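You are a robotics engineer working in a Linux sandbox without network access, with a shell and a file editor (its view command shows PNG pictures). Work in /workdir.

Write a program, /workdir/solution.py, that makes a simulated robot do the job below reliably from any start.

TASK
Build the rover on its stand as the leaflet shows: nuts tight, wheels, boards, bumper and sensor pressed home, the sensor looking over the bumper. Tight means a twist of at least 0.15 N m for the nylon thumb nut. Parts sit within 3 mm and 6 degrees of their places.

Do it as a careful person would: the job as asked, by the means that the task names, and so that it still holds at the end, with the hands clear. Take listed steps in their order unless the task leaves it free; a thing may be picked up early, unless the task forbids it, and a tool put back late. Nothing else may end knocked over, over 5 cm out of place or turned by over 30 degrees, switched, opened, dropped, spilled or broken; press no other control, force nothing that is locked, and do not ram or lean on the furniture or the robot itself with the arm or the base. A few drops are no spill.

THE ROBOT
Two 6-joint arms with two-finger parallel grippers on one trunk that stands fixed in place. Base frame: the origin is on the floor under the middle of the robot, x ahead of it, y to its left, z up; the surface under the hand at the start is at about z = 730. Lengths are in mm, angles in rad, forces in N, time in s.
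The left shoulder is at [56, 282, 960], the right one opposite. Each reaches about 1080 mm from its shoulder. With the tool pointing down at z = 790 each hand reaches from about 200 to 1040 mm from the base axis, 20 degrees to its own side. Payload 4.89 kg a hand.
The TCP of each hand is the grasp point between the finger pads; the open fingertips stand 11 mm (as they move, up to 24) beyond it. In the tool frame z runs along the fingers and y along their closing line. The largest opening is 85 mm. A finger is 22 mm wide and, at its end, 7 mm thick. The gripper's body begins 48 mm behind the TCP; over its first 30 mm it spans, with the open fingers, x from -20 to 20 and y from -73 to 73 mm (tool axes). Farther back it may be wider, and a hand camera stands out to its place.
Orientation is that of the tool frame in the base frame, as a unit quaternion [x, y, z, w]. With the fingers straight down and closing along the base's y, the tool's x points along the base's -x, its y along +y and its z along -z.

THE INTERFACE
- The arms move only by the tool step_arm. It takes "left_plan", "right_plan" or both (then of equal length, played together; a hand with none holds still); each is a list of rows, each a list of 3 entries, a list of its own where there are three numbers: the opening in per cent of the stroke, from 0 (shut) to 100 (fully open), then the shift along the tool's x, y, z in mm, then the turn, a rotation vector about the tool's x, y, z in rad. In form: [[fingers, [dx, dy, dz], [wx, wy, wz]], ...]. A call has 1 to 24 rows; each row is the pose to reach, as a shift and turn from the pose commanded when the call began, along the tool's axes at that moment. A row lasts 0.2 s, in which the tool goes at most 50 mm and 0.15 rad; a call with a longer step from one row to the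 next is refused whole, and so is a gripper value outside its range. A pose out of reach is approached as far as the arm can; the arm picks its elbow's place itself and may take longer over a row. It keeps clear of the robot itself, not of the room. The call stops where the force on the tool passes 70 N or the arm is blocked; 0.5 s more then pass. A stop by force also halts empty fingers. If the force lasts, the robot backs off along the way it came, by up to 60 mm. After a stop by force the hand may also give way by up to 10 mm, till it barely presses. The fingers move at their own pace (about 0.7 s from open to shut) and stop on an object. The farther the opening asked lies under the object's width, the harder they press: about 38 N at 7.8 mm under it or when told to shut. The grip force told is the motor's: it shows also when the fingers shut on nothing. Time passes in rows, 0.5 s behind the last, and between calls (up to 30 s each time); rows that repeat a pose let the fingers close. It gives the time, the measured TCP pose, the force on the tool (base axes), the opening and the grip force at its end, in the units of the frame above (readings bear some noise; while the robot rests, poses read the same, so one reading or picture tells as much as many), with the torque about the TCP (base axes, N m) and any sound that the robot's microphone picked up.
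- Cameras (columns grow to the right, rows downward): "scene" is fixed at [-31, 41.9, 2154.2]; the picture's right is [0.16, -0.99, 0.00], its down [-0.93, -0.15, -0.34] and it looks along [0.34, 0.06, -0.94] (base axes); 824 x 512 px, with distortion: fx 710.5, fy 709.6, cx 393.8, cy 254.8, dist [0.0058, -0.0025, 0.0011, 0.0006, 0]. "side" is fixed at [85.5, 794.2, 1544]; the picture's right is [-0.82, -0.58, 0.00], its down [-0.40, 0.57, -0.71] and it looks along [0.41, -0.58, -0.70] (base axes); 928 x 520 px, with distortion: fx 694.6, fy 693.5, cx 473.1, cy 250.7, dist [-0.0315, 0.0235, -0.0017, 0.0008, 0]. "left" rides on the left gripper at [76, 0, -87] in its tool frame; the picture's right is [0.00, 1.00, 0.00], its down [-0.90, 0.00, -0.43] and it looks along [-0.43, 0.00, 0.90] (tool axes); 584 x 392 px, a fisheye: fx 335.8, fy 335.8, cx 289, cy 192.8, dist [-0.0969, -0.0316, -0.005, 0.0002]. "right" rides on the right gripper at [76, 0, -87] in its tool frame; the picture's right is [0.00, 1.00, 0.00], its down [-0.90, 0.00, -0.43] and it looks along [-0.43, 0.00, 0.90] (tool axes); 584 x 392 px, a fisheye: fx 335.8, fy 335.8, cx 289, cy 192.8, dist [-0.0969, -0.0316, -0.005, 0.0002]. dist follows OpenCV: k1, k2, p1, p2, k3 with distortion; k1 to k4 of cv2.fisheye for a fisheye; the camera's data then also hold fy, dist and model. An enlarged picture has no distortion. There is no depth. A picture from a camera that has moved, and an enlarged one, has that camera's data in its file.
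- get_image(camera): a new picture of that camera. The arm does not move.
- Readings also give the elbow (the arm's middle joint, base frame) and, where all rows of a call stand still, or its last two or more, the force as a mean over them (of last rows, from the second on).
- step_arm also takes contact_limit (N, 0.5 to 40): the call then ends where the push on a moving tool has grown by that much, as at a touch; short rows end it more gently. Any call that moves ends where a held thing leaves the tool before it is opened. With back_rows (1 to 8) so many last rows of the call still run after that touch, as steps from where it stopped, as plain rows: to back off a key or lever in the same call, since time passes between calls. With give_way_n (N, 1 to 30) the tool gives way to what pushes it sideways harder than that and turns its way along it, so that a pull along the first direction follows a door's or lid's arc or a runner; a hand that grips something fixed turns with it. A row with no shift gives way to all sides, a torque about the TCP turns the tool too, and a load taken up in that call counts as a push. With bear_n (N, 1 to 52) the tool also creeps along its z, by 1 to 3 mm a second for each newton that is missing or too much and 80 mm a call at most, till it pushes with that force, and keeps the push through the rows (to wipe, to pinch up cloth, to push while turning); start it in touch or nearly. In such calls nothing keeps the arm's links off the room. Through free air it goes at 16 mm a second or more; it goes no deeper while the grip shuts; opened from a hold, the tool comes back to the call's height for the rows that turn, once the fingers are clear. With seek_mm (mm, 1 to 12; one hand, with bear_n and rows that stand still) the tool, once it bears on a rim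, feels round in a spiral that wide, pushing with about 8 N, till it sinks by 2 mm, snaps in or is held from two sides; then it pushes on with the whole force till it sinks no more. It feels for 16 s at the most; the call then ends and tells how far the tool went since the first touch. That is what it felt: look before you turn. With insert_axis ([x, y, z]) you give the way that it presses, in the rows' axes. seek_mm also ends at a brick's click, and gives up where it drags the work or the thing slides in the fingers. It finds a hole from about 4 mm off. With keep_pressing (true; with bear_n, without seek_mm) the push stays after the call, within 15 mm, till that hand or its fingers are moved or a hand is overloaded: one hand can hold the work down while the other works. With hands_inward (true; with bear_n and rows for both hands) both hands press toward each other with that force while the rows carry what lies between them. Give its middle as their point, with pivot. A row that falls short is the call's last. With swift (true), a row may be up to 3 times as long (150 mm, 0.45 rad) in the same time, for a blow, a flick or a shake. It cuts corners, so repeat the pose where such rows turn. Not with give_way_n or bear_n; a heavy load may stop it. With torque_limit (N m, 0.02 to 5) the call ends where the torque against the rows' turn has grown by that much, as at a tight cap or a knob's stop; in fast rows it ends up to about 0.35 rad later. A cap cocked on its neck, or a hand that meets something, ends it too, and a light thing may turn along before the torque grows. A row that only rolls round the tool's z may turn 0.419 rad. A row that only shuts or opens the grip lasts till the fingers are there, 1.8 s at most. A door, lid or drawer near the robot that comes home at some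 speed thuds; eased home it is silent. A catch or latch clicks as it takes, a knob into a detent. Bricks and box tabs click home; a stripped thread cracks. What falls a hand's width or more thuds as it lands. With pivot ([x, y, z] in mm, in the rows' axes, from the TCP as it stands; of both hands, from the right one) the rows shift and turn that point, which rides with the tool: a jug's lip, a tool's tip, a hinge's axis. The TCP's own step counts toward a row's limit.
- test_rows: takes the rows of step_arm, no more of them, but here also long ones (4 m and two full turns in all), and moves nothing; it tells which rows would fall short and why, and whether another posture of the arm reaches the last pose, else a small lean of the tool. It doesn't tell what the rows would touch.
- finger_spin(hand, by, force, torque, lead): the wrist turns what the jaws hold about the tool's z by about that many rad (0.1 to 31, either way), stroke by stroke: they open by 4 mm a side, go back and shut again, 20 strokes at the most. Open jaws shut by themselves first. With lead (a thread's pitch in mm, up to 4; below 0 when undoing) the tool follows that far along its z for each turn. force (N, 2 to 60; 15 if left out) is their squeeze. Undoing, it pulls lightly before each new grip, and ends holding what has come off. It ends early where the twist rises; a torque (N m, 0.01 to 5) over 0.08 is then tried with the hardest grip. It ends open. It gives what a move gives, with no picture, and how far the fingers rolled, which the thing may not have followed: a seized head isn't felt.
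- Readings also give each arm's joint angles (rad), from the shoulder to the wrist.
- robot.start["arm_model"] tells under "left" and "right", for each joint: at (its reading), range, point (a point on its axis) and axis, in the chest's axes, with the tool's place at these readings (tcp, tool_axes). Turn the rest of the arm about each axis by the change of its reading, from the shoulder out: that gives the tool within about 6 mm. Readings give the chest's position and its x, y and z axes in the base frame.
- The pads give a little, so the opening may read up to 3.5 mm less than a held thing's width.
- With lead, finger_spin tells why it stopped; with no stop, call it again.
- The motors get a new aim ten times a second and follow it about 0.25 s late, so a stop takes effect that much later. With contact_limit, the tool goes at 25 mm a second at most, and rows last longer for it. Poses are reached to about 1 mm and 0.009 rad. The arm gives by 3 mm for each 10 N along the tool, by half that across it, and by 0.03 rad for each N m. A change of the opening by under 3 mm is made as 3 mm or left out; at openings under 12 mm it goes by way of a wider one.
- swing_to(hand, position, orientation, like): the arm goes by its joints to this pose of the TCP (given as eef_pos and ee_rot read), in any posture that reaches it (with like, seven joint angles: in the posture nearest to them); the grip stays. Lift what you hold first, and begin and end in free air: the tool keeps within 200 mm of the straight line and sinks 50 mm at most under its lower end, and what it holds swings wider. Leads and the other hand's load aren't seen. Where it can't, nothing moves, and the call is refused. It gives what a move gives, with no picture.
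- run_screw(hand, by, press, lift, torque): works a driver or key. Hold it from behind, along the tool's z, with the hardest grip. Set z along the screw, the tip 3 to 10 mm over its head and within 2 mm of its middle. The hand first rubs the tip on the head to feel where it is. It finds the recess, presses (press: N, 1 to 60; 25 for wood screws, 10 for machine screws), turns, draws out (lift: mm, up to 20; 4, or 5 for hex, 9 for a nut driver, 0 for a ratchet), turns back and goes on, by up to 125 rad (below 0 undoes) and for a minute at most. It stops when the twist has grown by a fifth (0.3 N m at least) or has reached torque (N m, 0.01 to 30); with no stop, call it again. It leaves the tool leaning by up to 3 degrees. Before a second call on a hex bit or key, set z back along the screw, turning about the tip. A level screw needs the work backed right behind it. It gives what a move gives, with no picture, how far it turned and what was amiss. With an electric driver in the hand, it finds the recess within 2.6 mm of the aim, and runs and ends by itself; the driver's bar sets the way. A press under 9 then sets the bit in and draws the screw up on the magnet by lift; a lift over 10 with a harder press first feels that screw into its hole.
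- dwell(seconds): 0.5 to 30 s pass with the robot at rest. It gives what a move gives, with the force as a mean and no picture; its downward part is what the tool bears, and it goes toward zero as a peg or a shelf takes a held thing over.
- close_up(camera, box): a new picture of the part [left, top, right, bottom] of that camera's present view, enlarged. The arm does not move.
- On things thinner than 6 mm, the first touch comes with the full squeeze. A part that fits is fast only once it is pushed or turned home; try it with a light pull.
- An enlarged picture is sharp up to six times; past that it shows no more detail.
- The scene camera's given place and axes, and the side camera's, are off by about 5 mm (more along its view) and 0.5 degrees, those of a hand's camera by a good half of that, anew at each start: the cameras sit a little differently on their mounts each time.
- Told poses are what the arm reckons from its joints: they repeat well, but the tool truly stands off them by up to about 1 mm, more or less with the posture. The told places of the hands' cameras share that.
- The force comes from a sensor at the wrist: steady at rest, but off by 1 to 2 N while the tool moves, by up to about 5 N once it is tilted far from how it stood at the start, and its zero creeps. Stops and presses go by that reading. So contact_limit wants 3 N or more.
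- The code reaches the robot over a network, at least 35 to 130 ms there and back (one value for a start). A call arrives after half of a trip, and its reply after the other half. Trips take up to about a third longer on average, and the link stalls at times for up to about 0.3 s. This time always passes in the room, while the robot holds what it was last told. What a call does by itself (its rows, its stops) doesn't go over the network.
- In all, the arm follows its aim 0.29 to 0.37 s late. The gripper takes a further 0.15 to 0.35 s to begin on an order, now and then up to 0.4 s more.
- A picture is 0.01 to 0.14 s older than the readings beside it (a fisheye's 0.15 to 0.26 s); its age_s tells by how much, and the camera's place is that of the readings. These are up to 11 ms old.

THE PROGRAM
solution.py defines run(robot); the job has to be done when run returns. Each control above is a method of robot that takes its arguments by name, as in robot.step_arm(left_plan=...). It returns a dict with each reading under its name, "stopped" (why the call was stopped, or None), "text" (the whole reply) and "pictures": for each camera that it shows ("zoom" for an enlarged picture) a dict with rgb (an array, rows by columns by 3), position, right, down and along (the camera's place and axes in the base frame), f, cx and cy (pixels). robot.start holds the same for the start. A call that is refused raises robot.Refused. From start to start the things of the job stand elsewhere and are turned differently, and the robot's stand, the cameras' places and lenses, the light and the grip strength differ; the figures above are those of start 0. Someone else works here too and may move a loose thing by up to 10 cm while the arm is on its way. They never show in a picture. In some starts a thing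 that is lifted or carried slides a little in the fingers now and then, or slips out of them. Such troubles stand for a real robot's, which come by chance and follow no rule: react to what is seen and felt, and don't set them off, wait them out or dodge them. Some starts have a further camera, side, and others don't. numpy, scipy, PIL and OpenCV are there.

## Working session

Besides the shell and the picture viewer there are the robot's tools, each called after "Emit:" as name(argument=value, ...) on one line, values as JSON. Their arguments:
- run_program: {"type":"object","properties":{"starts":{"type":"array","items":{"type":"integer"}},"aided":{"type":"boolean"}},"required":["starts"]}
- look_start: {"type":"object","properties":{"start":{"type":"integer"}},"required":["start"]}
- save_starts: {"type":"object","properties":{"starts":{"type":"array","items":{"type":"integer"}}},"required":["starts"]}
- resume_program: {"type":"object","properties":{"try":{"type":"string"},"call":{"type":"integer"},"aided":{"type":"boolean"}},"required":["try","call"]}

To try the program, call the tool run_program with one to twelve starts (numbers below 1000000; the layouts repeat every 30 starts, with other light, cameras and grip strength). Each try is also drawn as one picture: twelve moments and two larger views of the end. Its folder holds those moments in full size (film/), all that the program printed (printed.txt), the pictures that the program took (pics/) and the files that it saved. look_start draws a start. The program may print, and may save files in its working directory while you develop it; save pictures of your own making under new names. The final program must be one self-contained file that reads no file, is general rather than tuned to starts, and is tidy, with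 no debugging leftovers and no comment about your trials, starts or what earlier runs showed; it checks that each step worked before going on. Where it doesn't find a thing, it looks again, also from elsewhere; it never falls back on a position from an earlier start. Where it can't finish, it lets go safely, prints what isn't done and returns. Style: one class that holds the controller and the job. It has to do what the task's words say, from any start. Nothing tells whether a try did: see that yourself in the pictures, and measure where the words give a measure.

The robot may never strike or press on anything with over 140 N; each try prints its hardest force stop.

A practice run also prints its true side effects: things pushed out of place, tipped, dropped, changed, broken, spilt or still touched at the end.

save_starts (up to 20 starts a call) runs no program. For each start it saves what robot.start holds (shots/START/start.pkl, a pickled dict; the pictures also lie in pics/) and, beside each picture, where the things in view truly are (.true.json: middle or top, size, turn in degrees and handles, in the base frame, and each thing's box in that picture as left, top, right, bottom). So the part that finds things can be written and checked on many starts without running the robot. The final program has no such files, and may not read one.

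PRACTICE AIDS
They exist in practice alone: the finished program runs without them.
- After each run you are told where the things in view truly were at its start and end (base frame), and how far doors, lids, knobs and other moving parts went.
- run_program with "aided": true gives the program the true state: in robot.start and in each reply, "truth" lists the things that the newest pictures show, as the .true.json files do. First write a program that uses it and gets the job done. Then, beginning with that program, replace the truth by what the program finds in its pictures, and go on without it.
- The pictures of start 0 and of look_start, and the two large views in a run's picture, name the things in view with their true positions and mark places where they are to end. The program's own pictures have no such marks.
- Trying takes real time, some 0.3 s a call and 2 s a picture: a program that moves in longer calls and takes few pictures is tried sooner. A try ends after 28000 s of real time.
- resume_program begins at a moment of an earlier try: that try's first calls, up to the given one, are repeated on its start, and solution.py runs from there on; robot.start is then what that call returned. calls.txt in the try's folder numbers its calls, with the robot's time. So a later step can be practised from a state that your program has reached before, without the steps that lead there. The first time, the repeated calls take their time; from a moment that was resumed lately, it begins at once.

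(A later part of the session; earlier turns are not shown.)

```bash
cd /workdir && cat src/g_arms.py
```

```text
# ---------------------------------------------------------------- the job

SEEN, TABLE_RIM = 0.45, 60
LOOK_HEIGHT, HOVER, TOUCH_DENT = 400.0, 40.0, 0.3
GIVE = 0.15  # mm that the arm yields to each newton across the tool; along it, twice that
NUT_TORQUE, NUT_PITCH, NUT_WIDTH = 0.22, 1.0, 23.4
NUT_GRIP = 5.5 + fingertip(NUT_WIDTH)  # the height of the TCP over the nut's foot
MOST_TROUBLES, MOST_SEARCHES, HANDING_OVER = 24, 3, 8.0


class Trouble(Exception):
    """Something didn't go as planned; the step may be tried again."""


class GivingUp(Exception):
    """The job can't be finished."""


def thing_at(part, pose):
    return Record(part=part, pose=pose, match=0.0, fitted=False, stays=False, misses=0, views=[])


def slot(part, host, origin, depth, lean, axes=np.eye(3), early=0.0, entered=3.0):
    """A place on the rover, in the frame of the part that takes it.

    The part goes in against that frame's z, `depth` mm deep; the hand may lean by `lean` degrees from that way.
    Where the fingers can't follow all the way, they let go `early` mm before it is home, and it drops in.
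    Within `entered` mm of home it is past the rim.
    """
    return Record(part=part, host=host, pose=frame(origin, axes), depth=depth, lean=lean, early=early, entered=entered,
                  snaps=part in (WHEEL, CONTROLLER, RECEIVER, DRIVER, SENSOR, BUMPER), thing=None, done=False)


def leaflet_steps(chassis):
    """The places of the parts, step by step as the leaflet shows them."""
    base = Record(thing=chassis)
    motors = [slot(MOTOR, base, (43 * s, 36 * t, 11), 10, 46, np.column_stack([s * EX, -s * t * EZ, t * EY]))
              for s in (1, -1) for t in (1, -1)]
    deck = slot(DECK, base, (0, 0, 26.3), 11.7, 16)
    servo = slot(SERVO, deck, (40, 0, 0), 13, 31, turn(EZ, -90))
    return [[slot(BATTERY, base, (0, 0, 0), 6.2, 31)],
            motors,
            [slot(WHEEL, motor, (21, 0, 23.2), 9.5, 46) for motor in motors],
            [deck],
            [slot(NUT, deck, (72 * s, 0, 0), 9.2, 1, entered=7.2) for s in (1, -1)],
            [slot(CONTROLLER, deck, (-4, 0, 0), 8.2, 16, turn(EZ, 90), entered=4.5)],
            [slot(RECEIVER, deck, (-47, 31, 0), 8.2, 16, turn(EZ, 180), entered=4.5)],
            [slot(DRIVER, deck, (-45, -30, 0), 8.2, 16, turn(EZ, 180), entered=4.5)],
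            [servo],
            [slot(SENSOR, servo, (0, 0, 27.6), 7.1, 31, turn(EZ, 90))],
            [slot(BUMPER, base, (97, 0, 0), 12.2, 31, early=12.2, entered=12.2)]]


def goal_of(spot):
    return spot.host.thing.pose @ spot.pose


def push_of(spot):
    return -spot.host.thing.pose[:3, 2]


class RoverBuilder:
    """Drives the two arms and their cameras, and builds the rover."""

    def __init__(self, robot):
        self.robot, self.told, self.heard = robot, dict(robot.start), ""
        self.bench, self.chassis, self.things, self.steps, self.maps = None, None, [], [], {}
        self.lost, self.last_trace, self.false_leads, self.failures = [], None, [], []
        self.tumbled, self.faint = set(), set()
        self.rover_in_doubt, self.upset, self.troubles, self.searches = False, False, 0, 0
        self.hands = {}
        for side in SIDES:
            hand = Record(side=side, lens=robot.start["pictures"][side], offset=np.zeros(3), eye=np.eye(4),
                          gain=np.ones(3, np.float32), fingers=100.0, load=None, grip=None, width=0.0, way_in=None,
                          idle_force=np.zeros(3))
            hand.aim = self.tool(hand)
            hand.mount = inverse(hand.aim) @ camera_pose(hand.lens)
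            self.hands[side] = hand

    # ------------------------------------------------------------ moving the arms

    def ask(self, control, **arguments):
        reply = getattr(self.robot, control)(**arguments)
        self.told.update(reply)
        self.heard += reply.get("heard") or ""
        return reply

    def tool(self, hand):
        axes = Rotation.from_quat(self.told[hand.side + "_ee_rot"]).as_matrix()
        return frame(self.told[hand.side + "_eef_pos"] + hand.offset, axes)

    def opening(self, hand):
        return self.told[hand.side + "_opening"]

    def holds(self, hand):
        """Whether the hand still has a load; one that has gone is noted as lost."""
        if hand.load and abs(self.opening(hand) - hand.width) > 0.4 * hand.width:
            self.lose(hand.load.part, place(self.tool(hand) @ hand.grip, hand.load.part.body.middle))
            hand.load = None
        return hand.load is not None

    def lose(self, part, point):
        """Note that a part has fallen near this point, and may lie any way."""
        self.lost.append((part, point))
        self.tumbled.add(part.name)

    def play(self, hand, poses, **options):
        """One call that takes the tool through these poses; gives why it was stopped, if it was."""
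        rows = [[hand.fingers, step[:3, 3].tolist(), Rotation.from_matrix(step[:3, :3]).as_rotvec().tolist()]
                for step in inverse(hand.aim) @ np.array(poses)]
        reply = self.ask("step_arm", **{hand.side + "_plan": rows}, **options)
        miss = np.max(apart(poses[-1], self.tool(hand)) / np.array([5, 3]))
        hand.aim = self.tool(hand) if reply["stopped"] or "bear_n" in options or miss > 1 else poses[-1]
        if reply["stopped"] and "as much as was asked" not in reply["stopped"] or miss > 1 and not options: trace("STOP", str(reply["stopped"])[:110], np.array(apart(poses[-1], self.tool(hand))))  #dev
        if hand.load and "left the tool" in (reply["stopped"] or ""):
            self.ask("dwell", seconds=1.5)
            if not self.holds(hand):
                raise Trouble(f"the {self.lost[-1][0].name} slipped out of the fingers")
        return reply["stopped"] or ("it fell far short" if miss > 6 else None)

    def glide(self, hand, target, stride=46.0, **options):
        """A straight move that starts and ends gently; gives why it was stopped, if it was."""
        start = hand.aim
        rows = max(apart(start, target)[0] / stride, route(hand.side, start, target, [1])[1] / 0.135)
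        legs = int(rows // 19) + 1
        count = int(np.ceil(rows / legs)) + 2 + (rows > 0.3)
        pace = np.minimum(3, np.minimum(np.arange(count), np.arange(count)[::-1]) + 1)
        for leg in range(legs):
            stopped = self.play(hand, route(hand.side, start, target, (leg + np.cumsum(pace) / pace.sum()) / legs)[0],
                                **options)
            if stopped:
                return stopped
        return None

    def move(self, hand, *targets, **options):
        for target in targets:
            if max(apart(hand.aim, target)) > 0.05:
                stopped = self.glide(hand, target, **options)
                if stopped:
                    raise Trouble(f"the {hand.side} arm was stopped ({stopped})")

    def settle(self, hand):
        """Wait till the arm is at rest."""
        self.ask("dwell", seconds=0.5)
        if np.any(apart(hand.aim, self.tool(hand)) > np.array([1.2, 0.7])):
            hand.aim = self.tool(hand)

    def set_fingers(self, hand, opening):
        hand.fingers = float(np.clip(100 * opening / STROKE, 0, 100))
        self.play(hand, [hand.aim] * 2)

    def lift_needed(self, hand, path):
        """How far a path of tool poses has to be raised to pass well over everything."""
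        relief, openings = self.relief(), (self.opening(hand), hand.fingers * STROKE / 100)
        cloud = np.vstack([points for opening in openings for points in gripper_points(round(opening))])
        if hand.load:
            cloud = np.vstack([cloud, place(hand.grip, surface(hand.load.part.body.prisms, 6))])
        return max(12 - cloud_headroom(relief[8], path, cloud[::2].astype(np.float32)).min(),
                   70 - headroom(relief[60], posture(hand.side, path).places).min())

    def has_room(self, hand, tool):
        """Whether the hand, as far open as it is, can stand at this pose without touching anything."""
        opening = self.opening(hand)
        cloud = np.vstack([surface(finger_prisms(opening, more=-0.5), 3), gripper_points(round(opening))[1]])
        return headroom(self.relief()[0], place(tool, cloud)) > 0 and posture(hand.side, tool[None]).margin[0] > -0.15

    def other(self, hand):
        return self.hands["left" if hand.side == "right" else "right"]

    def travel(self, hand, target, alone=True):
        """Take the hand to a pose over all that stands on the table; if `alone`, the other arm makes way first."""
        def through(*poses):
            return np.vstack([route(hand.side, a, b, np.linspace(0, 1, 25 + int(apart(a, b)[0] / 10)))[0]
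                              for a, b in zip(poses, poses[1:])])

        def raised(pose, z):
            return shifted(pose, EZ * max(0, z - pose[2, 3]))

        if alone:
            self.park(self.other(hand))
        between = frame((hand.aim[:3, 3] + target[:3, 3]) / 2, DOWN)
        for stops in ([hand.aim, target], [hand.aim, between, target]):
            if self.lift_needed(hand, through(*stops)) > 0:
                height = self.lift_needed(hand, through(*[shifted(p, -EZ * p[2, 3]) for p in stops]))
                stops = [hand.aim] + [raised(p, height) for p in stops] + [target]
            if posture(hand.side, through(*stops)).margin.min() > -0.05:
                break
        self.move(hand, *stops[1:])

    def park(self, hand):
        """Draw an arm back to its own side."""
        rest = frame((430, 480 * SIDES[hand.side], TABLE + LOOK_HEIGHT), DOWN)
        if apart(hand.aim, rest)[0] > 20:
            height = max(hand.aim[2, 3], TABLE + 200)
            if self.bench is not None:
                path = route(hand.side, hand.aim, rest, np.linspace(0, 1, 80))[0]
                path[:, 2, 3] = 0
                height = max(hand.aim[2, 3], self.lift_needed(hand, path))
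            self.move(hand, shifted(hand.aim, EZ * (height - hand.aim[2, 3])),
                      shifted(rest, EZ * max(0, height - rest[2, 3])), rest)
```

```bash
cd /workdir && cat src/l_job.py; cat t31.py
```

```text
    # ------------------------------------------------------------ the job

    def advance(self, spots):
        """One move toward filling one of these places: the part goes in, or is laid so that it can."""
        part = spots[0].part
        things = self.seek(part)
        if not things:
            return self.uncover(part)
        plan = self.plan(things, spots)
        thing = plan.thing if np.isfinite(plan.cost) else things[0]
        central = np.isfinite(plan.cost) and abs(middle_of(thing)[1] - self.bench[1, 3]) < 250
        self.inspect(thing, plan.hand if central else self.nearer_hand(middle_of(thing)))
        if not self.carry_out(self.plan([thing], spots)) and not self.free(thing):
            raise Trouble(f"there is no way to hold the {part.name}")

    def carry_out(self, plan):
        """Move a thing as planned; gives whether there was a way to."""
        if not np.isfinite(plan.cost):
            return False
        self.pick(plan)
        if plan.then:
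            self.hand_over(plan.hand, plan.then)
            plan = plan.then
        if plan.spot:
            self.insert(plan)
        else:
            self.set_down(plan.hand, plan.end, plan.end_room)
        return True

    def near_rover(self, thing, margin, shift=(0, 0, 0)):
        """Whether a loose thing on the mat comes this near to the rover, or would if the rover were shifted."""
        x, y, z = (place(inverse(self.chassis.pose) @ thing.pose, thing.part.body.hull) - shift).T
        return not thing.fitted and z.min() < -6 and np.any((np.abs(x - 8) < 107 + margin) & (np.abs(y) < 79 + margin))

    def free(self, thing):
        """Bring a thing that offers no proper hold into the open; gives whether there was a way."""
        if self.near_rover(thing, 18):
            self.make_room(thing.part, middle_of(thing))
            return True
        plan = self.pinching(thing)
        if np.isfinite(plan.cost):
            self.tumbled.add(thing.part.name)
            self.pick(plan)
            self.put_away(plan.hand)
        return np.isfinite(plan.cost)

    def uncover(self, part):
        """A part that shows nowhere may lie under the rover or lean on it: slide the stand off its place, or back."""
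        self.searches += 1
        if self.searches > MOST_SEARCHES or self.last_trace is None:
            raise GivingUp(f"the {part.name} is nowhere to be seen")
        away = self.chassis.pose[:3, 3] - self.bench[:3, 3]
        far = np.linalg.norm(away) > 15
        self.make_room(part, self.chassis.pose[:3, 3] + 120 * unit(away) if far else self.last_trace)

    def make_room(self, part, point):
        """Slide the stand away from a point where a part may lie against it; the part has to be found anew."""
        x, y, _ = place(inverse(self.chassis.pose), point)
        if abs(y) > 35 or abs(x - 8) < 100:
            self.shunt(-np.copysign(40, y) * EY)
        else:
            self.shunt((-22 if x > 0 else 40) * EX)
        for thing in self.loose(part):
            if np.linalg.norm(middle_of(thing) - point) < 5:
                self.forget(thing)
        self.lose(part, point)

    def shunt(self, by):
        """Slide the stand along one of its own axes with the shut fingertips, once its way is clear."""
        for thing in list(self.things):
            ahead = place(inverse(self.chassis.pose), middle_of(thing)) @ by > 0
            if ahead and self.knows(thing) and self.near_rover(thing, 12, by):
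                self.lay_aside(thing)
        way, length = self.chassis.pose[:3, :3] @ unit(by), np.linalg.norm(by)
        start = -unit(by) * (14 + np.max(-STAND.corners @ unit(by))) + EZ * (fingertip(0) - 7)
        tools = np.array([self.chassis.pose @ frame(start + aside * np.cross(EZ, unit(by)), turn(EZ, yaw) @ DOWN)
                          for aside in (0, -8, 8, -18, 18) for yaw in (0, 90, 180, 270)])
        hand = self.nearer_hand(tools[0, :3, 3])
        costs = (strain(hand.side, self.relief(), tools, np.zeros(len(tools)))[0] + np.arange(len(tools)) // 4
                 + np.abs(tools[:, :3, 0] @ way) / 2 + self.misgivings(hand.side, tools))
        if not np.isfinite(costs.min()):
            raise Trouble("there is no way to push the stand")
        tool, hand.fingers = tools[costs.argmin()], 0.0
        trace("SHUNT", by, hand.side, costs.argmin(), costs.min())  #dev
        self.failures.append((hand.side, tool))
        self.travel(hand, shifted(tool, 70 * EZ))
        self.move(hand, tool, stride=5, contact_limit=5)
        self.failures.pop()
        self.rover_in_doubt, hand.way_in = True, way
        self.move(hand, shifted(tool, (length + 8) * way), stride=4, contact_limit=30)
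        trace("shunted", self.told[hand.side + "_ft_force"])  #dev
        self.shift_rover(shifted(self.landmark().pose, length * way))
        self.withdraw(hand)
        self.find_rover(hand)

    def put_stand_back(self):
        for axis in (EX, EY):
            off = place(inverse(self.chassis.pose), self.bench[:3, 3]) @ axis
            if abs(off) > 15:
                self.shunt(off * axis)

    def in_the_way(self, thing, wanted):
        """Whether a loose thing lies on the rover or, when the wheels are wanted, where they need room."""
        x, y, z = place(inverse(self.chassis.pose) @ thing.pose, thing.part.body.hull).T
        width = 70 * (z > -3)
        if wanted is WHEEL and thing.part is not WHEEL:
            width = np.where(z > 13 - STAND_HEIGHT, 125, 92)
        return not thing.fitted and not thing.stays and np.any((np.abs(x) < 115) & (np.abs(y) < width))

    def lay_aside(self, thing):
        """Put a thing on a free spot, as it lies or else upright; gives whether there was a way to."""
        self.inspect(thing, self.nearer_hand(middle_of(thing)))
        return (self.carry_out(self.laying(thing, [levelled(thing.part, thing.pose)[0][:3, :3]]))
                or self.carry_out(self.righting(thing)))

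    def move_aside(self, thing):
        thing.stays = not self.lay_aside(thing) and not self.free(thing)

    def recover(self):
        """After a trouble: both hands clear and empty, and the rover found again."""
        for hand in sorted(self.hands.values(), key=lambda hand: hand.load is None):
            self.settle(hand)
            if not self.holds(hand) and hand.way_in is None and 5 < self.opening(hand) and hand.fingers == 0:
                self.set_fingers(hand, self.opening(hand) + 2 * LEAST_GAP)
            if hand.aim[2, 3] < TABLE + 200:
                self.withdraw(hand)
        for hand in self.hands.values():
            if hand.load:
                self.put_away(hand)
        if self.steps and self.rover_in_doubt:
            self.find_rover(min(self.hands.values(), key=lambda hand: apart(hand.aim, self.bench)[0]))

    def attempt(self, action, *arguments):
        """Try one action, and clear up first if the last one went wrong; gives whether it worked."""
        try:
            if self.upset:
                self.recover()
                self.upset = False
            else:
                action(*arguments)
                return True
        except (Trouble, self.robot.Refused, ValueError, LookupError, ArithmeticError, cv2.error) as trouble:
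            print(f"Trouble: {trouble}")
            trace("TROUBLE", trouble, "" if isinstance(trouble, Trouble) else traceback.format_exc())  #dev
            self.upset, self.troubles = True, self.troubles + 1
            if self.troubles > MOST_TROUBLES:
                raise GivingUp("too much has gone wrong") from trouble
        return False

    def do_step(self, spots):
        """Fill all places of one step of the leaflet."""
        self.troubles = self.searches = 0
        for _ in range(8 * len(spots) + 3 * MOST_TROUBLES):
            if all(spot.done for spot in spots):
                return
            slack = [spot for spot in spots if spot.thing and not spot.done]
            hindering = [thing for thing in self.things if self.in_the_way(thing, spots[0].part)]
            self.lost = [(part, point) for part, point in self.lost if self.missing(part)]
            if self.lost:
                self.attempt(self.track_down)
            elif hindering:
                self.attempt(self.move_aside, hindering[0])
            elif slack:
                self.attempt(self.tighten, slack[0])
            else:
                self.attempt(self.advance, [spot for spot in spots if not spot.done])
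            checkpoint(self, "move")  #dev
        raise GivingUp(f"the {spots[0].part.name} can't be brought into its place")

    def reseat(self, stand):
        """Take the rover by its middle board, slide it between the fences of the stand and press it down."""
        thing = next(thing for thing in self.things if thing.part is CONTROLLER)
        takings = {side: self.holding(side, thing, [thing.pose]) for side in SIDES}
        plan = min((self.transfer(side, thing, taking, taking) for side, taking in takings.items()),
                   key=lambda plan: plan.cost)
        if not np.isfinite(plan.cost):
            raise Trouble("there is no way to hold the rover")
        hand, change = plan.hand, stand @ inverse(self.chassis.pose)
        self.approach(plan)
        self.take(plan)
        hand.load, self.rover_in_doubt, end = None, True, change @ hand.aim
        self.move(hand, shifted(end, EZ * (hand.aim[2, 3] - end[2, 3])), stride=1)
        self.press_home(hand, -EZ, (8,))
        self.set_fingers(hand, plan.width + 2 + 2 * LEAST_GAP)
        self.shift_rover(change @ self.landmark().pose)
        self.withdraw(hand)

    def look_over(self):
        """A last look at the rover from both sides; parts that don't show in their places count as not done."""
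        views = []
        for hand in self.hands.values():
            middle = place(self.chassis.pose, (0, 0, 25))
            self.go_to_see(hand, middle, (-0.35, 0.6 * SIDES[hand.side], 1), 270)
            views.append(self.look(hand, middle, 135))
        self.sight_rover(views)
        stand, share = self.sight_stand(views)
        trace("stand", share, show(self.chassis.pose, stand))  #dev
        if share > SEEN and np.any(apart(stand, self.chassis.pose) > np.array([2.2, 4])):
            self.reseat(stand)
            raise Trouble("the chassis lay askew on its stand")
        for spot in itertools.chain(*self.steps[2:]):
            thing, others = spot.thing, self.bodies(but=spot.thing)
            pose = fit(spot.part.body, thing.pose, views, (1.5, 1, 0.7), others, IN_PLACE)
            trace("last", spot.part.name, edge_share(spot.part.body, pose, views, others), show(thing.pose, pose))  #dev
            if edge_share(spot.part.body, pose, views, others) < 0.7 * SEEN:
                spot.done = False

    def finish(self):
        """Leave the table with empty hands."""
        self.troubles = 0
        while not self.attempt(lambda: [self.park(hand) for hand in self.hands.values()]):
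            pass

    def build(self):
        try:
            for stage in (self.survey, self.take_stock):
                while not self.attempt(stage):
                    pass
            checkpoint(self, "survey")  #dev
            self.assemble()
        except GivingUp as reason:
            print(f"Stopped: {reason}")
        with contextlib.suppress(GivingUp):
            self.finish()
        undone = [spot.part.name for spot in itertools.chain(*self.steps) if not spot.done]
        print("The rover is built." if self.steps and not undone else f"Not done: {', '.join(undone) or 'everything'}")

    def assemble(self):
        for spots in self.steps:
            self.do_step(spots)
        for stage in (self.put_stand_back, self.look_over):
            while not self.attempt(stage):
                pass


def run(robot):
    RoverBuilder(robot).build()
exec(open('/workdir/lib.py').read())
import glob
def info(side,tool):
    r=posture(side,tool[None]); m=np.array([1,SIDES[side],1]); w=r.places[0,0]*m; k=r.places[0,1]*m
    d=w-SHOULDER; out=np.hypot(*d[:2]); h=np.degrees(np.arctan2(d[1],d[0])+np.arcsin(134/max(out,200)))
    return h,w,k,r.margin[0]
rows=[]
for f in glob.glob('/workdir/runs/0[23][0-9]_*/views/*.pkl'):
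    d=Record(**Unpick(open(f,'rb')).load()); h,w,k,m=info(d.side,d.tool); rows.append((h,f[14:-4],d.side,w.round(),k.round(),round(m,2),d.why))
rows.sort(key=lambda r:r[0])
print(len(rows))
for r in rows[:28]: print(round(r[0],1),*r[1:])
print()
for n in (428,448,468,486,506):
    d=Record(**Unpick(open(f'/workdir/runs/030_start37/views/{n:04d}.pkl','rb')).load()); print(n,*info(d.side,d.tool),d.tool[:3,3],d.tool[:3,2])
```

```bash
cd /workdir && sed -n 158,200p runs/032_start59/calls.txt | cut -c1-220; ls runs/032_start59/ck runs/032_start59/views | head -80; grep -n "" runs/032_start59/trace.txt | sed -n 1,70p | cut -c1-220
```

```text
158 360.2 s step_arm
159 361.3 s dwell
160 361.3 s close_up
161 370.5 s step_arm
162 371.6 s dwell
163 371.6 s close_up
164 377.4 s step_arm
165 378.4 s dwell
166 378.5 s close_up
167 381.1 s step_arm
168 382.1 s dwell
169 383.0 s step_arm
170 384.1 s dwell
171 385.0 s step_arm
172 386.0 s dwell
173 386.9 s step_arm
174 388.0 s dwell
175 388.9 s step_arm
176 389.9 s dwell
177 390.9 s step_arm
178 391.9 s dwell
179 392.8 s step_arm
180 393.9 s dwell
181 394.8 s step_arm
182 395.8 s dwell
183 396.7 s step_arm
184 397.7 s dwell
185 398.6 s step_arm
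186 399.7 s dwell
187 400.6 s step_arm
188 401.6 s dwell
189 402.6 s step_arm
190 403.6 s dwell
191 404.5 s step_arm
192 405.5 s dwell
193 406.5 s step_arm
194 407.5 s dwell
195 408.4 s step_arm
196 409.5 s dwell
197 410.4 s step_arm
198 411.4 s dwell
199 412.3 s step_arm
200 413.4 s dwell
runs/032_start59/ck:
0077.pkl
0102.pkl
0135.pkl
0160.pkl
0167.pkl
0169.pkl
0171.pkl
0173.pkl
0175.pkl
0177.pkl
0179.pkl
0181.pkl
0183.pkl
0185.pkl
0187.pkl
0189.pkl
0191.pkl
0193.pkl
0195.pkl
0197.pkl
0199.pkl
0201.pkl
0203.pkl
0205.pkl
0207.pkl
0209.pkl
0211.pkl
0213.pkl

runs/032_start59/views:
0006.pkl
0009.pkl
0012.pkl
0015.pkl
0018.pkl
0021.pkl
0024.pkl
0032.pkl
0033.pkl
0036.pkl
0037.pkl
0040.pkl
0041.pkl
0045.pkl
0048.pkl
0051.pkl
0054.pkl
0057.pkl
0060.pkl
0068.pkl
0069.pkl
0072.pkl
0073.pkl
0076.pkl
0077.pkl
0080.pkl
0083.pkl
0091.pkl
0094.pkl
0102.pkl
0107.pkl
0110.pkl
0113.pkl
0116.pkl
0124.pkl
0127.pkl
0135.pkl
0138.pkl
0141.pkl
0149.pkl
0152.pkl
0160.pkl
0163.pkl
0166.pkl
1:[6 10] mat [-659. -484.] [310. 770.] 88.03
2:[24 36] cal [0.75 0.76 0.73 0.72 0.79 0.79] [ 1.32  0.72 -6.7  -0.01  0.01 -0.  ] [538.42  85.46 775.01] [0.34 0.2  0.24 0.28 0.09 0.14]
3:[24 36] cal [0.75 0.79 0.73 0.72 0.79 0.8 ] [ 0.02 -0.03 -0.16 -0.01  0.   -0.01] [538.4   85.49 775.14] [0.36 0.12 0.21 0.24 0.11 0.17]
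4:[24 36] cal [0.75 0.79 0.73 0.72 0.79 0.8 ] [-0.01 -0.02 -0.03 -0.    0.   -0.01] [538.4   85.49 775.16] [0.35 0.09 0.19 0.25 0.11 0.17]
5:[24 36] cal [0.77 0.8  0.72 0.73 0.81 0.8 ] [-0.6  -0.25 -0.02 -0.08  0.19 -0.05] [538.36  85.49 775.16] [0.16 0.04 0.2  0.19 0.06 0.15]
6:[29 73] cal [0.77 0.8  0.72 0.73 0.81 0.8 ] [ 0.05  0.14  1.14 -0.    0.   -0.01] [538.32  85.49 773.97] [0.14 0.42 0.83 0.38 0.28 0.13]
7:[60 114] cal [0.74 0.79 0.75 0.7  0.78 0.78] [ 0.65  1.44 -2.67  0.01 -0.    0.01] [538.8   84.63 773.57] [0.62 0.15 0.1  0.23 0.16 0.25]
8:[60 114] cal [0.74 0.79 0.75 0.7  0.78 0.78] [ 0.01  0.03 -0.05  0.01 -0.    0.01] [538.8   84.64 773.61] [0.62 0.13 0.09 0.23 0.17 0.26]
9:[60 114] cal [0.74 0.78 0.75 0.7  0.79 0.78] [ 0.01  0.01 -0.01  0.01 -0.    0.01] [538.8   84.63 773.61] [0.61 0.13 0.09 0.23 0.16 0.25]
10:[60 114] cal [0.75 0.79 0.75 0.71 0.78 0.77] [-0.19  0.49 -0.02  0.14  0.06 -0.04] [538.79  84.65 773.61] [0.44 0.11 0.15 0.22 0.14 0.25]
11:[65 155] cal [0.74 0.79 0.75 0.71 0.79 0.77] [-0.    0.1  -0.53  0.01 -0.    0.01] [538.79  84.64 774.17] [0.4  0.17 0.39 0.08 0.23 0.26]
12:[77 167] stock [] [('cha', 0.0)]
13:[77 167] CHECKPOINT survey cpu 90 wall 493
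14:[80 197] PLAN battery right cost 0.33 w 38.00 room 4.00 at [ 513. -124.  751.] z [ 0.  0. -1.] tip [0.  0.  9.7] spot 4.00 [538.  85. 774.] [-0.  0. -1.]
15:[83 204] hover battery 0.92 1.00 [-0.59  0.27 -0.   -0.    0.    0.08]
16:[85 209] gripped 38.00 38.00 38.50 [-0.7, -0.7, -0.1]
17:[91 220] load 0.98 0 2 [-0.29  0.34  0.22 -0.01  0.09  0.11]
18:[91 220] rover 0.84 [-0.43 -0.05 -0.18 -0.   -0.04 -0.05]
19:[91 220] off [  1.37   1.01 -25.66   0.07  -0.43  -0.07]
20:[94 224] load 0.96 0 2 [0.02 0.47 0.26 0.   0.04 0.01]
21:[94 224] rover 0.84 [-0.14 -0.34 -0.23  0.   -0.03 -0.02]
22:[94 224] off [ -0.19  -0.16 -11.13  -0.05   0.15  -0.08]
23:[96 229] in 0.33 [-0.29 -0.16 -0.33 -0.05  0.15 -0.08] [ 0.1 -0.2  3.9]
24:[97 231] pressed 8  0.00 [-0.4 -0.6  6.4]
25:[102 236] rover 0.83 [ 0.13  0.33  0.31  0.   -0.01  0.03]
26:[102 236] check battery [1.03 0.99 0.99] [-0.18 -0.01  0.08  0.    0.01  0.03]
27:[102 236] CHECKPOINT move cpu 99 wall 580
28:[113 261] reconsider motor [0.74 0.17 0.06 0.74 0.19 0.15 0.18 0.14 0.14] [ 286. -105. -157.  287. -253. -235.  -77. -228. -101.] [-1.13 -0.15  1.86 -0.13  0.09  0.24] tilt 13.11
29:[113 261] PLAN motor left cost 3.57 w 64.00 room 4.00 at [687. 476. 754.] z [ 0.17 -0.82 -0.55] tip [ 0.   -4.43 12.06] spot 2.00 [581. 121. 785.] [ 0.   -0.5  -0.87]
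30:[116 272] hover motor 0.67 0.75 [-0.05 -0.22  0.33 -0.03  0.14  0.04]
31:[118 277] gripped 63.90 64.00 38.60 [-3.4, 0.8, 0.4]
32:[124 290] load 0.90 0 2 [ 0.21 -0.1   0.35 -0.08  0.07  0.21]
33:[124 290] rover 0.74 [ 0.16 -0.56  0.25 -0.05 -0.01 -0.01]
34:[124 290] off [  1.1   -0.8  -30.93   0.15   0.31   0.04]
35:[127 295] load 0.91 0 2 [-0.08  0.    0.22 -0.06  0.05  0.12]
36:[127 295] rover 0.73 [ 0.23 -0.21  0.03  0.03 -0.    0.09]
37:[127 295] off [ -0.15  -0.07 -14.64   0.13   0.42   0.21]
38:[129 303] in 0.54 [ 0.35  0.33 -0.54 -0.22 -0.09  0.18] [ 0.  -0.7 -0.1]
39:[130 305] pressed 8  0.20 [-2.1 -0.3  9.3]
40:[135 311] rover 0.77 [-0.23 -0.34 -0.06  0.02 -0.02 -0.25]
41:[135 311] check motor [0.98 0.94 0.94] [-0.22 -0.17  0.1  -0.01 -0.   -0.01]
42:[135 311] CHECKPOINT move cpu 117 wall 716
43:[138 319] PLAN motor left cost 3.76 w 64.00 room 4.00 at [556. 417. 758.] z [-0.39 -0.77 -0.5 ] tip [ 0.   -4.43 12.06] spot 2.00 [495.  48. 785.] [ 0.    0.5  -0.87]
44:[141 326] hover motor 0.81 0.95 [-0.69 -0.59  0.   -0.    0.   -0.09]
45:[143 331] gripped 63.90 64.00 38.90 [-2.5, 2.8, 4.0]
46:[149 341] load 0.89 1 2 [-1.62  0.71  1.19 -0.11  0.02  0.01]
47:[149 341] rover 0.72 [-0.25  1.4  -0.07  0.01 -0.04  0.07]
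48:[149 341] off [  0.39  -0.1  -30.11   0.21  -0.19   0.09]
49:[152 346] load 0.92 0 2 [ 0.25 -0.28 -0.   -0.   -0.01 -0.02]
50:[152 346] rover 0.67 [ 0.24  0.03  0.09 -0.05 -0.03 -0.16]
51:[152 346] off [  0.27   0.11 -14.86  -0.42  -0.31  -0.04]
52:[154 354] in -0.04 [-0.43  0.31  0.04 -0.   -0.06 -0.05] [ 0.1 -0.6  0. ]
53:[155 356] pressed 8  0.10 [-1.4  1.2  7.2]
54:[160 361] rover 0.70 [-0.22 -0.13  0.3  -0.04 -0.01  0.3 ]
55:[160 361] check motor [1.02 0.97 0.97] [ 0.2  -0.09 -0.02  0.01 -0.01 -0.  ]
56:[160 361] CHECKPOINT move cpu 130 wall 788
57:[163 372] PLAN motor left cost 4.26 w 64.00 room 4.00 at [648. 405. 758.] z [ 0.27  0.82 -0.5 ] tip [ 0.    4.43 12.06] spot 2.00 [581.  50. 786.] [ 0.    0.5  -0.87]
58:[164 377] STOP None [4.06 3.54]
59:[166 378] hover motor 0.85 0.94 [ 0.41  0.66  0.   -0.    0.   -0.01]
60:[167 381] TROUBLE the arm doesn't reach the motor 
61:[167 381] CHECKPOINT move cpu 133 wall 814
62:[169 383] STOP None [36.8  0. ]
63:[169 383] TROUBLE the left arm was stopped (it fell far short) 
64:[169 383] CHECKPOINT move cpu 133 wall 815
65:[171 385] STOP None [40.  0.]
66:[171 385] TROUBLE the left arm was stopped (it fell far short) 
67:[171 385] CHECKPOINT move cpu 133 wall 817
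68:[173 387] STOP None [40.  0.]
69:[173 387] TROUBLE the left arm was stopped (it fell far short) 
70:[173 387] CHECKPOINT move cpu 133 wall 818
```

```bash
cd /workdir && cat src/f_grasp.py; cat src/j_plan.py
```

```text
# ---------------------------------------------------------------- grasps and room for the hand

MAP_CORNER, MAP_SIZE = np.array([200, -800]), np.array([950, 1600])
STEEPEST, SPARE_HOLD = 62.0, 2.5
MEETING_POINT, STAND_OFF = np.array([600.0, 0.0, 1020.0]), 120.0


def insecurity(held, aside, tip, mass):
    """How poor a hold is, from the points of the face that the pads cover (mm, across and along the fingers)."""
    middle = held.mean(0)
    spread = np.sqrt(held.var(0).sum())
    bite = tip - held[:, 1].min()
    return (0.5 * np.log(250 / min(len(held), 250)) + 0.5 * np.log(8 / min(spread, 8)) + np.log(7 / min(bite, 7))
            + np.linalg.norm((middle - mass) * [1, 0.3]) / 20 + abs(middle[0] - aside) / 15)


def grasps_at(part, axis, *limits):
    """The ways to hold a part by one of its holds: tool poses in its frame, width, how insecure, from which side."""
    low, high = np.array(limits).T
    middle, width, y = (low + high) / 2, high[axis] - low[axis], np.eye(3)[axis]
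    grid = [[0] if i == axis else np.linspace(-half, half, int(2 * half) + 1) for i, half in enumerate(high - middle)]
    grid, skin = np.array(list(itertools.product(*grid))), surface(part.body.prisms, 2) - middle
    for degrees in range(0, 360, 15):
        z = turn(y, degrees) @ np.roll(y, 1)
        axes = np.column_stack([np.cross(y, z), y, z])
        face, mass, body = grid @ axes[:, ::2], (part.body.middle - middle) @ axes[:, ::2], skin @ axes
        for aside in (0, -5, 5, -10, 10, -16, 16, -22, 22)[:1 if part is WHEEL else 3 if part is NUT else None]:
            off = np.abs(body[:, 0] - aside)
            under = face[np.abs(face[:, 0] - aside) < 10]
            if len(under) < 20:
                continue
            deepest = min(body[(off < 12.5) & (np.abs(body[:, 1]) > width / 2 + 1), 2].min(initial=np.inf) - 1,
                          body[off < 22, 2].min() + 36, under[:, 1].max() + 8)
            for tip in np.arange(under[:, 1].min() + 2.5, deepest, 1.5):
                held = under[under[:, 1] < tip - 0.4]
                if len(held) > 15:
                    tool = frame(middle + axes @ [aside, 0, tip - fingertip(width)], axes)
                    cost = insecurity(held, aside, tip, mass) + width / 150
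                    yield tool, width, cost, degrees
                    yield tool @ frame(axes=turn(EZ, 180)), width, cost, degrees + 1


def grasps(part):
    """All fair ways to hold a kind of part; those of one `way` come from the same side."""
    if part.grasps is None:
        found, fair = [list(grasps_at(part, *hold)) for hold in [*part.holds, *part.spares]], []
        best = min(cost for options in found[:len(part.holds)] for _, _, cost, _ in options)
        for i, options in enumerate(found):
            least, leeway, extra = best, 3.5 if part is BUMPER else 1.5, 0
            if i >= len(part.holds):
                least, leeway, extra = min((cost for _, _, cost, _ in options), default=0), 1.0, SPARE_HOLD
            fair += [(tool, width, cost - least + extra, 360 * i + way)
                     for tool, width, cost, way in options if cost < least + leeway]
        tools, widths, costs, ways = map(np.array, zip(*fair))
        part.grasps = Record(tools=tools, widths=widths, costs=costs, ways=ways)
    return part.grasps


def pinches(thing):
    """All ways to get a thing between the fingertips from above, by its faces or not: tool pose, width, how poor."""
    middle = middle_of(thing)
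    skin = place(thing.pose, surface(thing.part.body.prisms, 2)) - middle
    for yaw, roll, pitch in itertools.product(range(0, 360, 15), (0, -20, 20), (0, -20, 20, -40, 40, -55, 55)):
        axes = turn(EZ, yaw) @ turn(EX, roll) @ turn(EY, pitch) @ DOWN
        points = skin @ axes
        for aside, bite in itertools.product((0, -7, 7, -14, 14, -22, 22), (4, 8)):
            off = np.abs(points[:, 0] - aside)
            if np.sum(off < 8) > 30:
                tip = points[off < 8, 2].min() + bite
                taken, near = (points[(off < 12 + more) & (points[:, 2] < tip + more)] for more in (0, 4))
                low, high = taken[:, 1].min(), taken[:, 1].max()
                touched = taken[taken[:, 1] > high - 1.5], taken[taken[:, 1] < low + 1.5]
                across, wedge = touched[0].mean(0) - touched[1].mean(0), np.ptp(near[:, 1]) - (high - low)
                purchase = min(np.minimum(tip - p[:, 2], 12 - np.abs(p[:, 0] - aside)).max() for p in touched)
                if 5 < high - low < 75:
                    width = 2 * round((high - low) / 2)
                    yield (frame(middle + axes @ [aside, (low + high) / 2, tip - fingertip(width)], axes), width,
                           abs(aside) / 15 + 8 / purchase + wedge / 4 + angle(across, EY) / 25)


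def shortlist(part, awkwardness):
    """A few of the possible grasps from each direction: the best one and two that reach less deep or less straight."""
    options = grasps(part)
    order = np.argsort(options.costs + awkwardness)[:np.isfinite(awkwardness).sum()]
    groups = [order[options.ways[order] == way] for way in np.unique(options.ways[order])]
    return np.unique([group[int(share * len(group))] for group in groups for share in (0, 0.2, 0.6)]).astype(int)


def raise_map(heights, body, pose):
    """Enter a body's top into a map of heights, one cell a millimetre."""
    corners = place(pose, body.hull)
    low = np.clip(np.floor(corners[:, :2].min(0)).astype(int) - MAP_CORNER, 0, MAP_SIZE - 1)
    high = np.clip(np.ceil(corners[:, :2].max(0)).astype(int) - MAP_CORNER, 0, MAP_SIZE - 1) + 1
    cells = np.stack(np.meshgrid(*map(np.arange, low, high), [0], indexing="ij"), -1).reshape(-1, 3)
    eye, back = np.r_[corners[:, :2].mean(0), 5e4], inverse(pose)
    points = cells + np.r_[MAP_CORNER, corners[:, 2].mean()]
    reach = cast(body, place(back, eye), place(back, points))[0]
    top = eye[2] + (points[:, 2] - eye[2]) * reach
    patch = heights[low[0]:high[0], low[1]:high[1]]
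    patch[:] = np.maximum(patch, top.reshape(patch.shape))


def widened(heights, by):
    shape = cv2.MORPH_ELLIPSE if 1 < by < 10 else cv2.MORPH_RECT
    return cv2.dilate(heights, cv2.getStructuringElement(shape, (2 * by + 1, 2 * by + 1)))


def headroom(heights, points):
    """For each set of points, the least height of any of them over the map."""
    cells = np.clip((points[..., :2] - (MAP_CORNER - 0.5).astype(np.float32)).astype(np.int32), 0, MAP_SIZE - 1)
    return (points[..., 2] - heights[cells[..., 0], cells[..., 1]]).min(-1)


def cloud_headroom(heights, tools, cloud):
    """The headroom of points of the tool frame, at each tool pose."""
    chunks = np.array_split(tools.astype(np.float32), len(tools) // 100 + 1)
    return np.concatenate([headroom(heights, cloud @ c[:, :3, :3].transpose(0, 2, 1) + c[:, None, :3, 3])
                           for c in chunks])


def strain(side, relief, tools, widths):
    """How awkward each tool pose is (infinite if it can't be taken), and the room beside the fingers there."""
    reach = posture(side, tools)
    costs = np.where((reach.margin > 0) & (tools[:, 2, 2] < -np.cos(np.radians(STEEPEST))),
                     2.5 * np.maximum(0, 0.4 - reach.margin), np.inf)
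    costs[headroom(relief[60], reach.places) < 65] = np.inf
    rooms = np.zeros(len(tools))
    for width in np.unique(widths):
        fingers, palm = gripper_points(round(width))
        left = np.flatnonzero(np.isfinite(costs) & (widths == width))
        left = left[cloud_headroom(relief[1], tools[left], fingers[fingers[:, 2] > fingertip(width) - 1]) > 1]
        for room, above in ((1, 1.0), (2, 1.5), (4, 2.0)):
            left = left[cloud_headroom(relief[max(4, 2 * room)], tools[left], palm) > 6]
            left = left[cloud_headroom(relief[room], tools[left], fingers) > above]
            rooms[left] = room
    return costs + np.array([np.inf, 1.0, 0.35, 0, 0])[rooms.astype(int)], rooms


def clear_of(tool, width, other, other_width, margin=1.5):
    """Whether a hand can draw back from a grasp, its fingers opened, while the other hand has its own."""
    fingers, palm = gripper_points(round(width))
    points = place(inverse(other) @ tool, np.vstack([fingers[::2], palm]))
    back = tool[:3, 2] @ other[:3, :3]
    return all(plane_gaps(gripper(round(other_width)), points - by * back).min() > margin for by in (0, 10, 25, 50, 90))


def can_share(first, second):
    """Whether two hands can hold a thing at once, each by a grasp and at a width, and either can let go."""
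    return angle(first[0][:3, 2], second[0][:3, 2]) > 65 and clear_of(*first, *second) and clear_of(*second, *first)


def meeting(holds):
    """The handiest pose in mid-air for a thing that each hand has by its grasp; None if there is none."""
    poses = np.array([frame(MEETING_POINT, aligning(EZ, up) @ turn(EZ, a))
                      for up in sphere(100) for a in range(0, 360, 20)])
    ease = np.full(len(poses), np.inf)
    for (side, grasp), back in itertools.product(holds.items(), (0, STAND_OFF)):
        tools = poses @ grasp @ frame(-back * EZ)
        reach = posture(side, tools)
        ease = np.min([ease, reach.margin, -SIDES[side] * tools[:, 1, 2] - 0.3, 0.6 - tools[:, 2, 2],
                       (reach.places[:, :, 2].min(1) - TABLE - 160) / 200], 0)
    return poses[ease.argmax()] if ease.max() > 0.15 else None


def way_up(tool):
    """The direction nearest to the vertical in which open fingers slide past what is between them."""
    return unit(EZ - tool[2, 1] * tool[:3, 1])


def untwisted(part, pose, like):
    """The pose of a round part, turned about its own axis to come nearest to another pose."""
    return frame(pose[:3, 3], aligning(like[:3, 2], pose[:3, 2]) @ like[:3, :3]) if part.round else pose
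    # ------------------------------------------------------------ choosing a hand and a grasp

    def misgivings(self, side, tools):
        """What speaks against tool poses: that they lie on the other arm's side, or are like one that has failed."""
        across = np.maximum(0, SIDES[side] * (self.bench[1, 3] - tools[:, 1, 3]))
        costs = across / 500 + np.maximum(0, across - 300) / 50
        for failed in [tool for tried, tool in self.failures if tried == side]:
            costs += 1.5 * ((np.linalg.norm(tools[:, :3, 3] - failed[:3, 3], axis=1) < 25)
                            & (np.sum(tools[:, :3, :3] * failed[:3, :3], (1, 2)) > 1 + 2 * np.cos(np.radians(20))))
        return costs

    def holding(self, side, thing, poses, push=-EZ, lean=90.0, among=slice(None)):
        """For each grasp, the least awkward of these poses to hold a thing at, its cost and the fingers' room."""
        options, poses = grasps(thing.part), np.array(poses)
        tools = (poses[:, None] @ options.tools[among]).reshape(-1, 4, 4)
        leans = np.degrees(np.arccos(np.clip(tools[:, :3, 2] @ push, -1, 1)))
        costs, rooms, fair = np.full(len(tools), np.inf), np.zeros(len(tools)), leans < lean
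        widths = np.tile(options.widths[among], len(poses))
        costs[fair], rooms[fair] = strain(side, self.relief(but=thing), tools[fair], widths[fair])
        costs += (leans / 50) ** 2 + self.misgivings(side, tools)
        costs, rooms = costs.reshape(len(poses), -1), rooms.reshape(len(poses), -1)
        best = costs.argmin(0), np.arange(costs.shape[1])
        return Record(costs=costs[best], poses=poses[best[0]], rooms=rooms[best])

    def fittings(self, thing, spots):
        """For each hand and each of these places, how the thing can be held there."""
        def ends(spot):
            return shifted(goal_of(spot), -spot.early * push_of(spot)) @ thing.part.turns

        return [(side, spot, self.holding(side, thing, ends(spot), push_of(spot), spot.lean))
                for side in SIDES for spot in spots if SIDES[side] * push_of(spot)[1] < 0.5]

    def transfer(self, side, thing, taking, leaving, spot=None, among=None):
        """The best way to take a thing from where it is to where it is wanted, in one hold."""
        options = grasps(thing.part)
        among = np.arange(len(options.costs)) if among is None else among
        costs = options.costs[among] + taking.costs[among] + leaving.costs
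        i = costs.argmin()
        return Record(cost=costs[i], hand=self.hands[side], thing=thing, spot=spot, grasp=options.tools[among[i]],
                      width=options.widths[among[i]], start=taking.poses[among[i]], end=leaving.poses[i],
                      room=taking.rooms[among[i]], end_room=leaving.rooms[i], then=None)

    def carrying(self, side, thing, taking, ends, among):
        """The best way to take a thing, by one of these grasps, to one of these poses on the mat."""
        return self.transfer(side, thing, taking, self.holding(side, thing, ends, among=among), among=among)

    def free_spots(self, thing):
        """A few clear places on the mat, away from the rover, to put a thing down."""
        cells = np.stack(np.meshgrid(*(np.arange(0, n, 4) for n in MAP_SIZE), [0], indexing="ij"), -1)[:, :, 0]
        mat = self.bench[2, 3] - STAND_HEIGHT
        points = cells + np.r_[MAP_CORNER, mat]
        x, y, _ = np.moveaxis(place(inverse(self.bench), points), 2, 0)
        clear = (np.abs(self.relief(but=thing)[2][::4, ::4] - mat) < 0.5) & ((np.abs(y) > 128) | (x > 125))
        room = 4 * cv2.distanceTransform(clear.astype(np.uint8), cv2.DIST_L2, 5)
        merit = np.where(room > 0.8 * thing.part.body.radius + 6,
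                         np.minimum(room, 75) - np.abs(y) / 25 - np.maximum(0, -x) / 8, -np.inf)
        spots = []
        for side in (1, -1, 1, -1):
            on_side = np.where(side * y > 0, merit, -np.inf)
            if np.isfinite(on_side.max()):
                spots.append(points[np.unravel_index(on_side.argmax(), merit.shape)])
                merit[np.linalg.norm(points - spots[-1], axis=2) < 90] = -np.inf
        return spots

    def resting_poses(self, thing, rests):
        """Poses on free spots of the mat, in these attitudes turned every way."""
        part = thing.part
        ends = [frame(axes=turn(EZ, yaw) @ rest) for rest in rests for yaw in range(0, 360, 30)]
        return np.array([shifted(end, spot - np.r_[place(end, part.body.middle)[:2], lowest(part, end)])
                         for spot in self.free_spots(thing) for end in ends]).reshape(-1, 4, 4)

    def laying(self, thing, attitudes):
        """The best way to put a thing on a free spot in one of these attitudes."""
        plans, ends = [Record(cost=np.inf)], self.resting_poses(thing, attitudes)
        for side in SIDES:
            taking = self.holding(side, thing, thing.pose @ thing.part.turns)
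            among = shortlist(thing.part, taking.costs)
            if len(among) and len(ends):
                plans.append(self.carrying(side, thing, taking, ends, among))
        return min(plans, key=lambda plan: plan.cost)

    def righting(self, thing):
        """The way to let go of a thing on a free spot as nearly upright as one hold can bring it."""
        for tilt in (0, 30, 45, 60, 75, 90, 120, 150, 180):
            plan = self.laying(thing, [turn(axis, tilt) for axis in (EX, -EX, EY, -EY)[:1 if thing.part.round else 4]])
            if np.isfinite(plan.cost):
                break
        return plan

    def ready_poses(self, thing, fittings):
        """A few poses on free spots of the mat from which a thing can go straight into its place."""
        wanted = [EZ] if thing.part is WHEEL else [goal_of(spot)[2, :3] for _, spot, _ in fittings]
        return [end for end in self.resting_poses(thing, thing.part.rests)
                if min(angle(up, end[2, :3]) for up in wanted) < 10][:24:3]

    def shifting(self, thing, takings, fittings):
        """The best way to put a thing down elsewhere on the mat, with an eye to the holds that have to follow."""
        part, costs = thing.part, grasps(thing.part).costs
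        ready, firsts, seconds = self.ready_poses(thing, fittings), {}, []
        for side in SIDES if ready else ():
            firsts[side] = shortlist(part, takings[side].costs)
            direct = [fitting.costs for other, _, fitting in fittings if other == side] + [costs + np.inf]
            for onward in (np.min(direct, 0), self.holding(side, thing, ready).costs + 6):
                among = shortlist(part, onward)
                seconds.append((side, among, (costs + onward)[among]))
        best = Record(cost=np.inf)
        for end in self.resting_poses(thing, part.rests):
            plan = min((self.carrying(side, thing, takings[side], [end], among)
                        for side, among in firsts.items() if len(among)), key=lambda plan: plan.cost, default=best)
            if plan.cost < best.cost:
                later = np.inf
                for side, among, onward in seconds:
                    if onward.min(initial=np.inf) < min(later, best.cost - plan.cost):
                        later = min(later, np.min(onward + self.holding(side, thing, [end], among=among).costs))
                plan.cost += later
                best = min(best, plan, key=lambda plan: plan.cost)
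        return best

    def handing(self, thing, takings, fittings):
        """The best way to turn a thing over: one hand passes it, in the air, to the other, which lays it ready."""
        part, options, ready, pairs = thing.part, grasps(thing.part), self.ready_poses(thing, fittings), []
        for taker in self.hands.values() if ready else ():
            taking, leaving = takings[self.other(taker).side], self.holding(taker.side, thing, ready)
            pairs += [(options.costs[i] + taking.costs[i] + options.costs[j] + leaving.costs[j], i, j, taker, leaving)
                      for i in shortlist(part, taking.costs) for j in shortlist(part, leaving.costs)]
        for cost, i, j, taker, leaving in sorted(pairs, key=lambda pair: pair[0])[:4000]:
            giver = self.other(taker)
            for same in part.turns[::6 if part.round else 1]:
                first, second = (options.tools[i], options.widths[i]), (same @ options.tools[j], options.widths[j])
                if not can_share(first, second):
                    continue
                between = meeting({giver.side: first[0], taker.side: second[0]})
                if between is not None:
                    then = Record(hand=taker, thing=thing, spot=None, grasp=second[0], width=second[1], start=between,
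                                  end=leaving.poses[j] @ inverse(same), end_room=leaving.rooms[j])
                    return Record(cost=cost + HANDING_OVER, hand=giver, thing=thing, grasp=first[0], width=first[1],
                                  start=takings[giver.side].poses[i], room=takings[giver.side].rooms[i], then=then)
        return Record(cost=np.inf)

    def pinching(self, thing):
        """The best way to get any hold at all of a thing that is hemmed in."""
        tools, widths, costs = map(np.array, zip(*pinches(thing)))
        plans = []
        for side, hand in self.hands.items():
            awkwardness, rooms = strain(side, self.relief(but=thing), tools, widths)
            total = costs + awkwardness + self.misgivings(side, tools)
            i = total.argmin()
            plans.append(Record(cost=total[i], hand=hand, thing=thing, grasp=inverse(thing.pose) @ tools[i],
                                width=widths[i], start=thing.pose, room=rooms[i]))
        return min(plans, key=lambda plan: plan.cost)

    def plan(self, things, spots):
        """The best next move toward filling one of these places with one of these things."""
        plans, known = [], []
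        for thing in things:
            fittings = self.fittings(thing, spots)
            takings = {side: self.holding(side, thing, thing.pose @ thing.part.turns) for side in SIDES}
            plans += [self.transfer(side, thing, takings[side], fitting, spot) for side, spot, fitting in fittings]
            known.append((thing, takings, fittings))
        if min(plan.cost for plan in plans) > 5.5:
            plans += [self.shifting(*entry) for entry in known]
        if min(plan.cost for plan in plans) > HANDING_OVER + 1:
            plans += [self.handing(*entry) for entry in known]
        if min(plan.cost for plan in plans) == np.inf:
            plans += [self.righting(thing) for thing in things]
        return min(plans, key=lambda plan: plan.cost)
```

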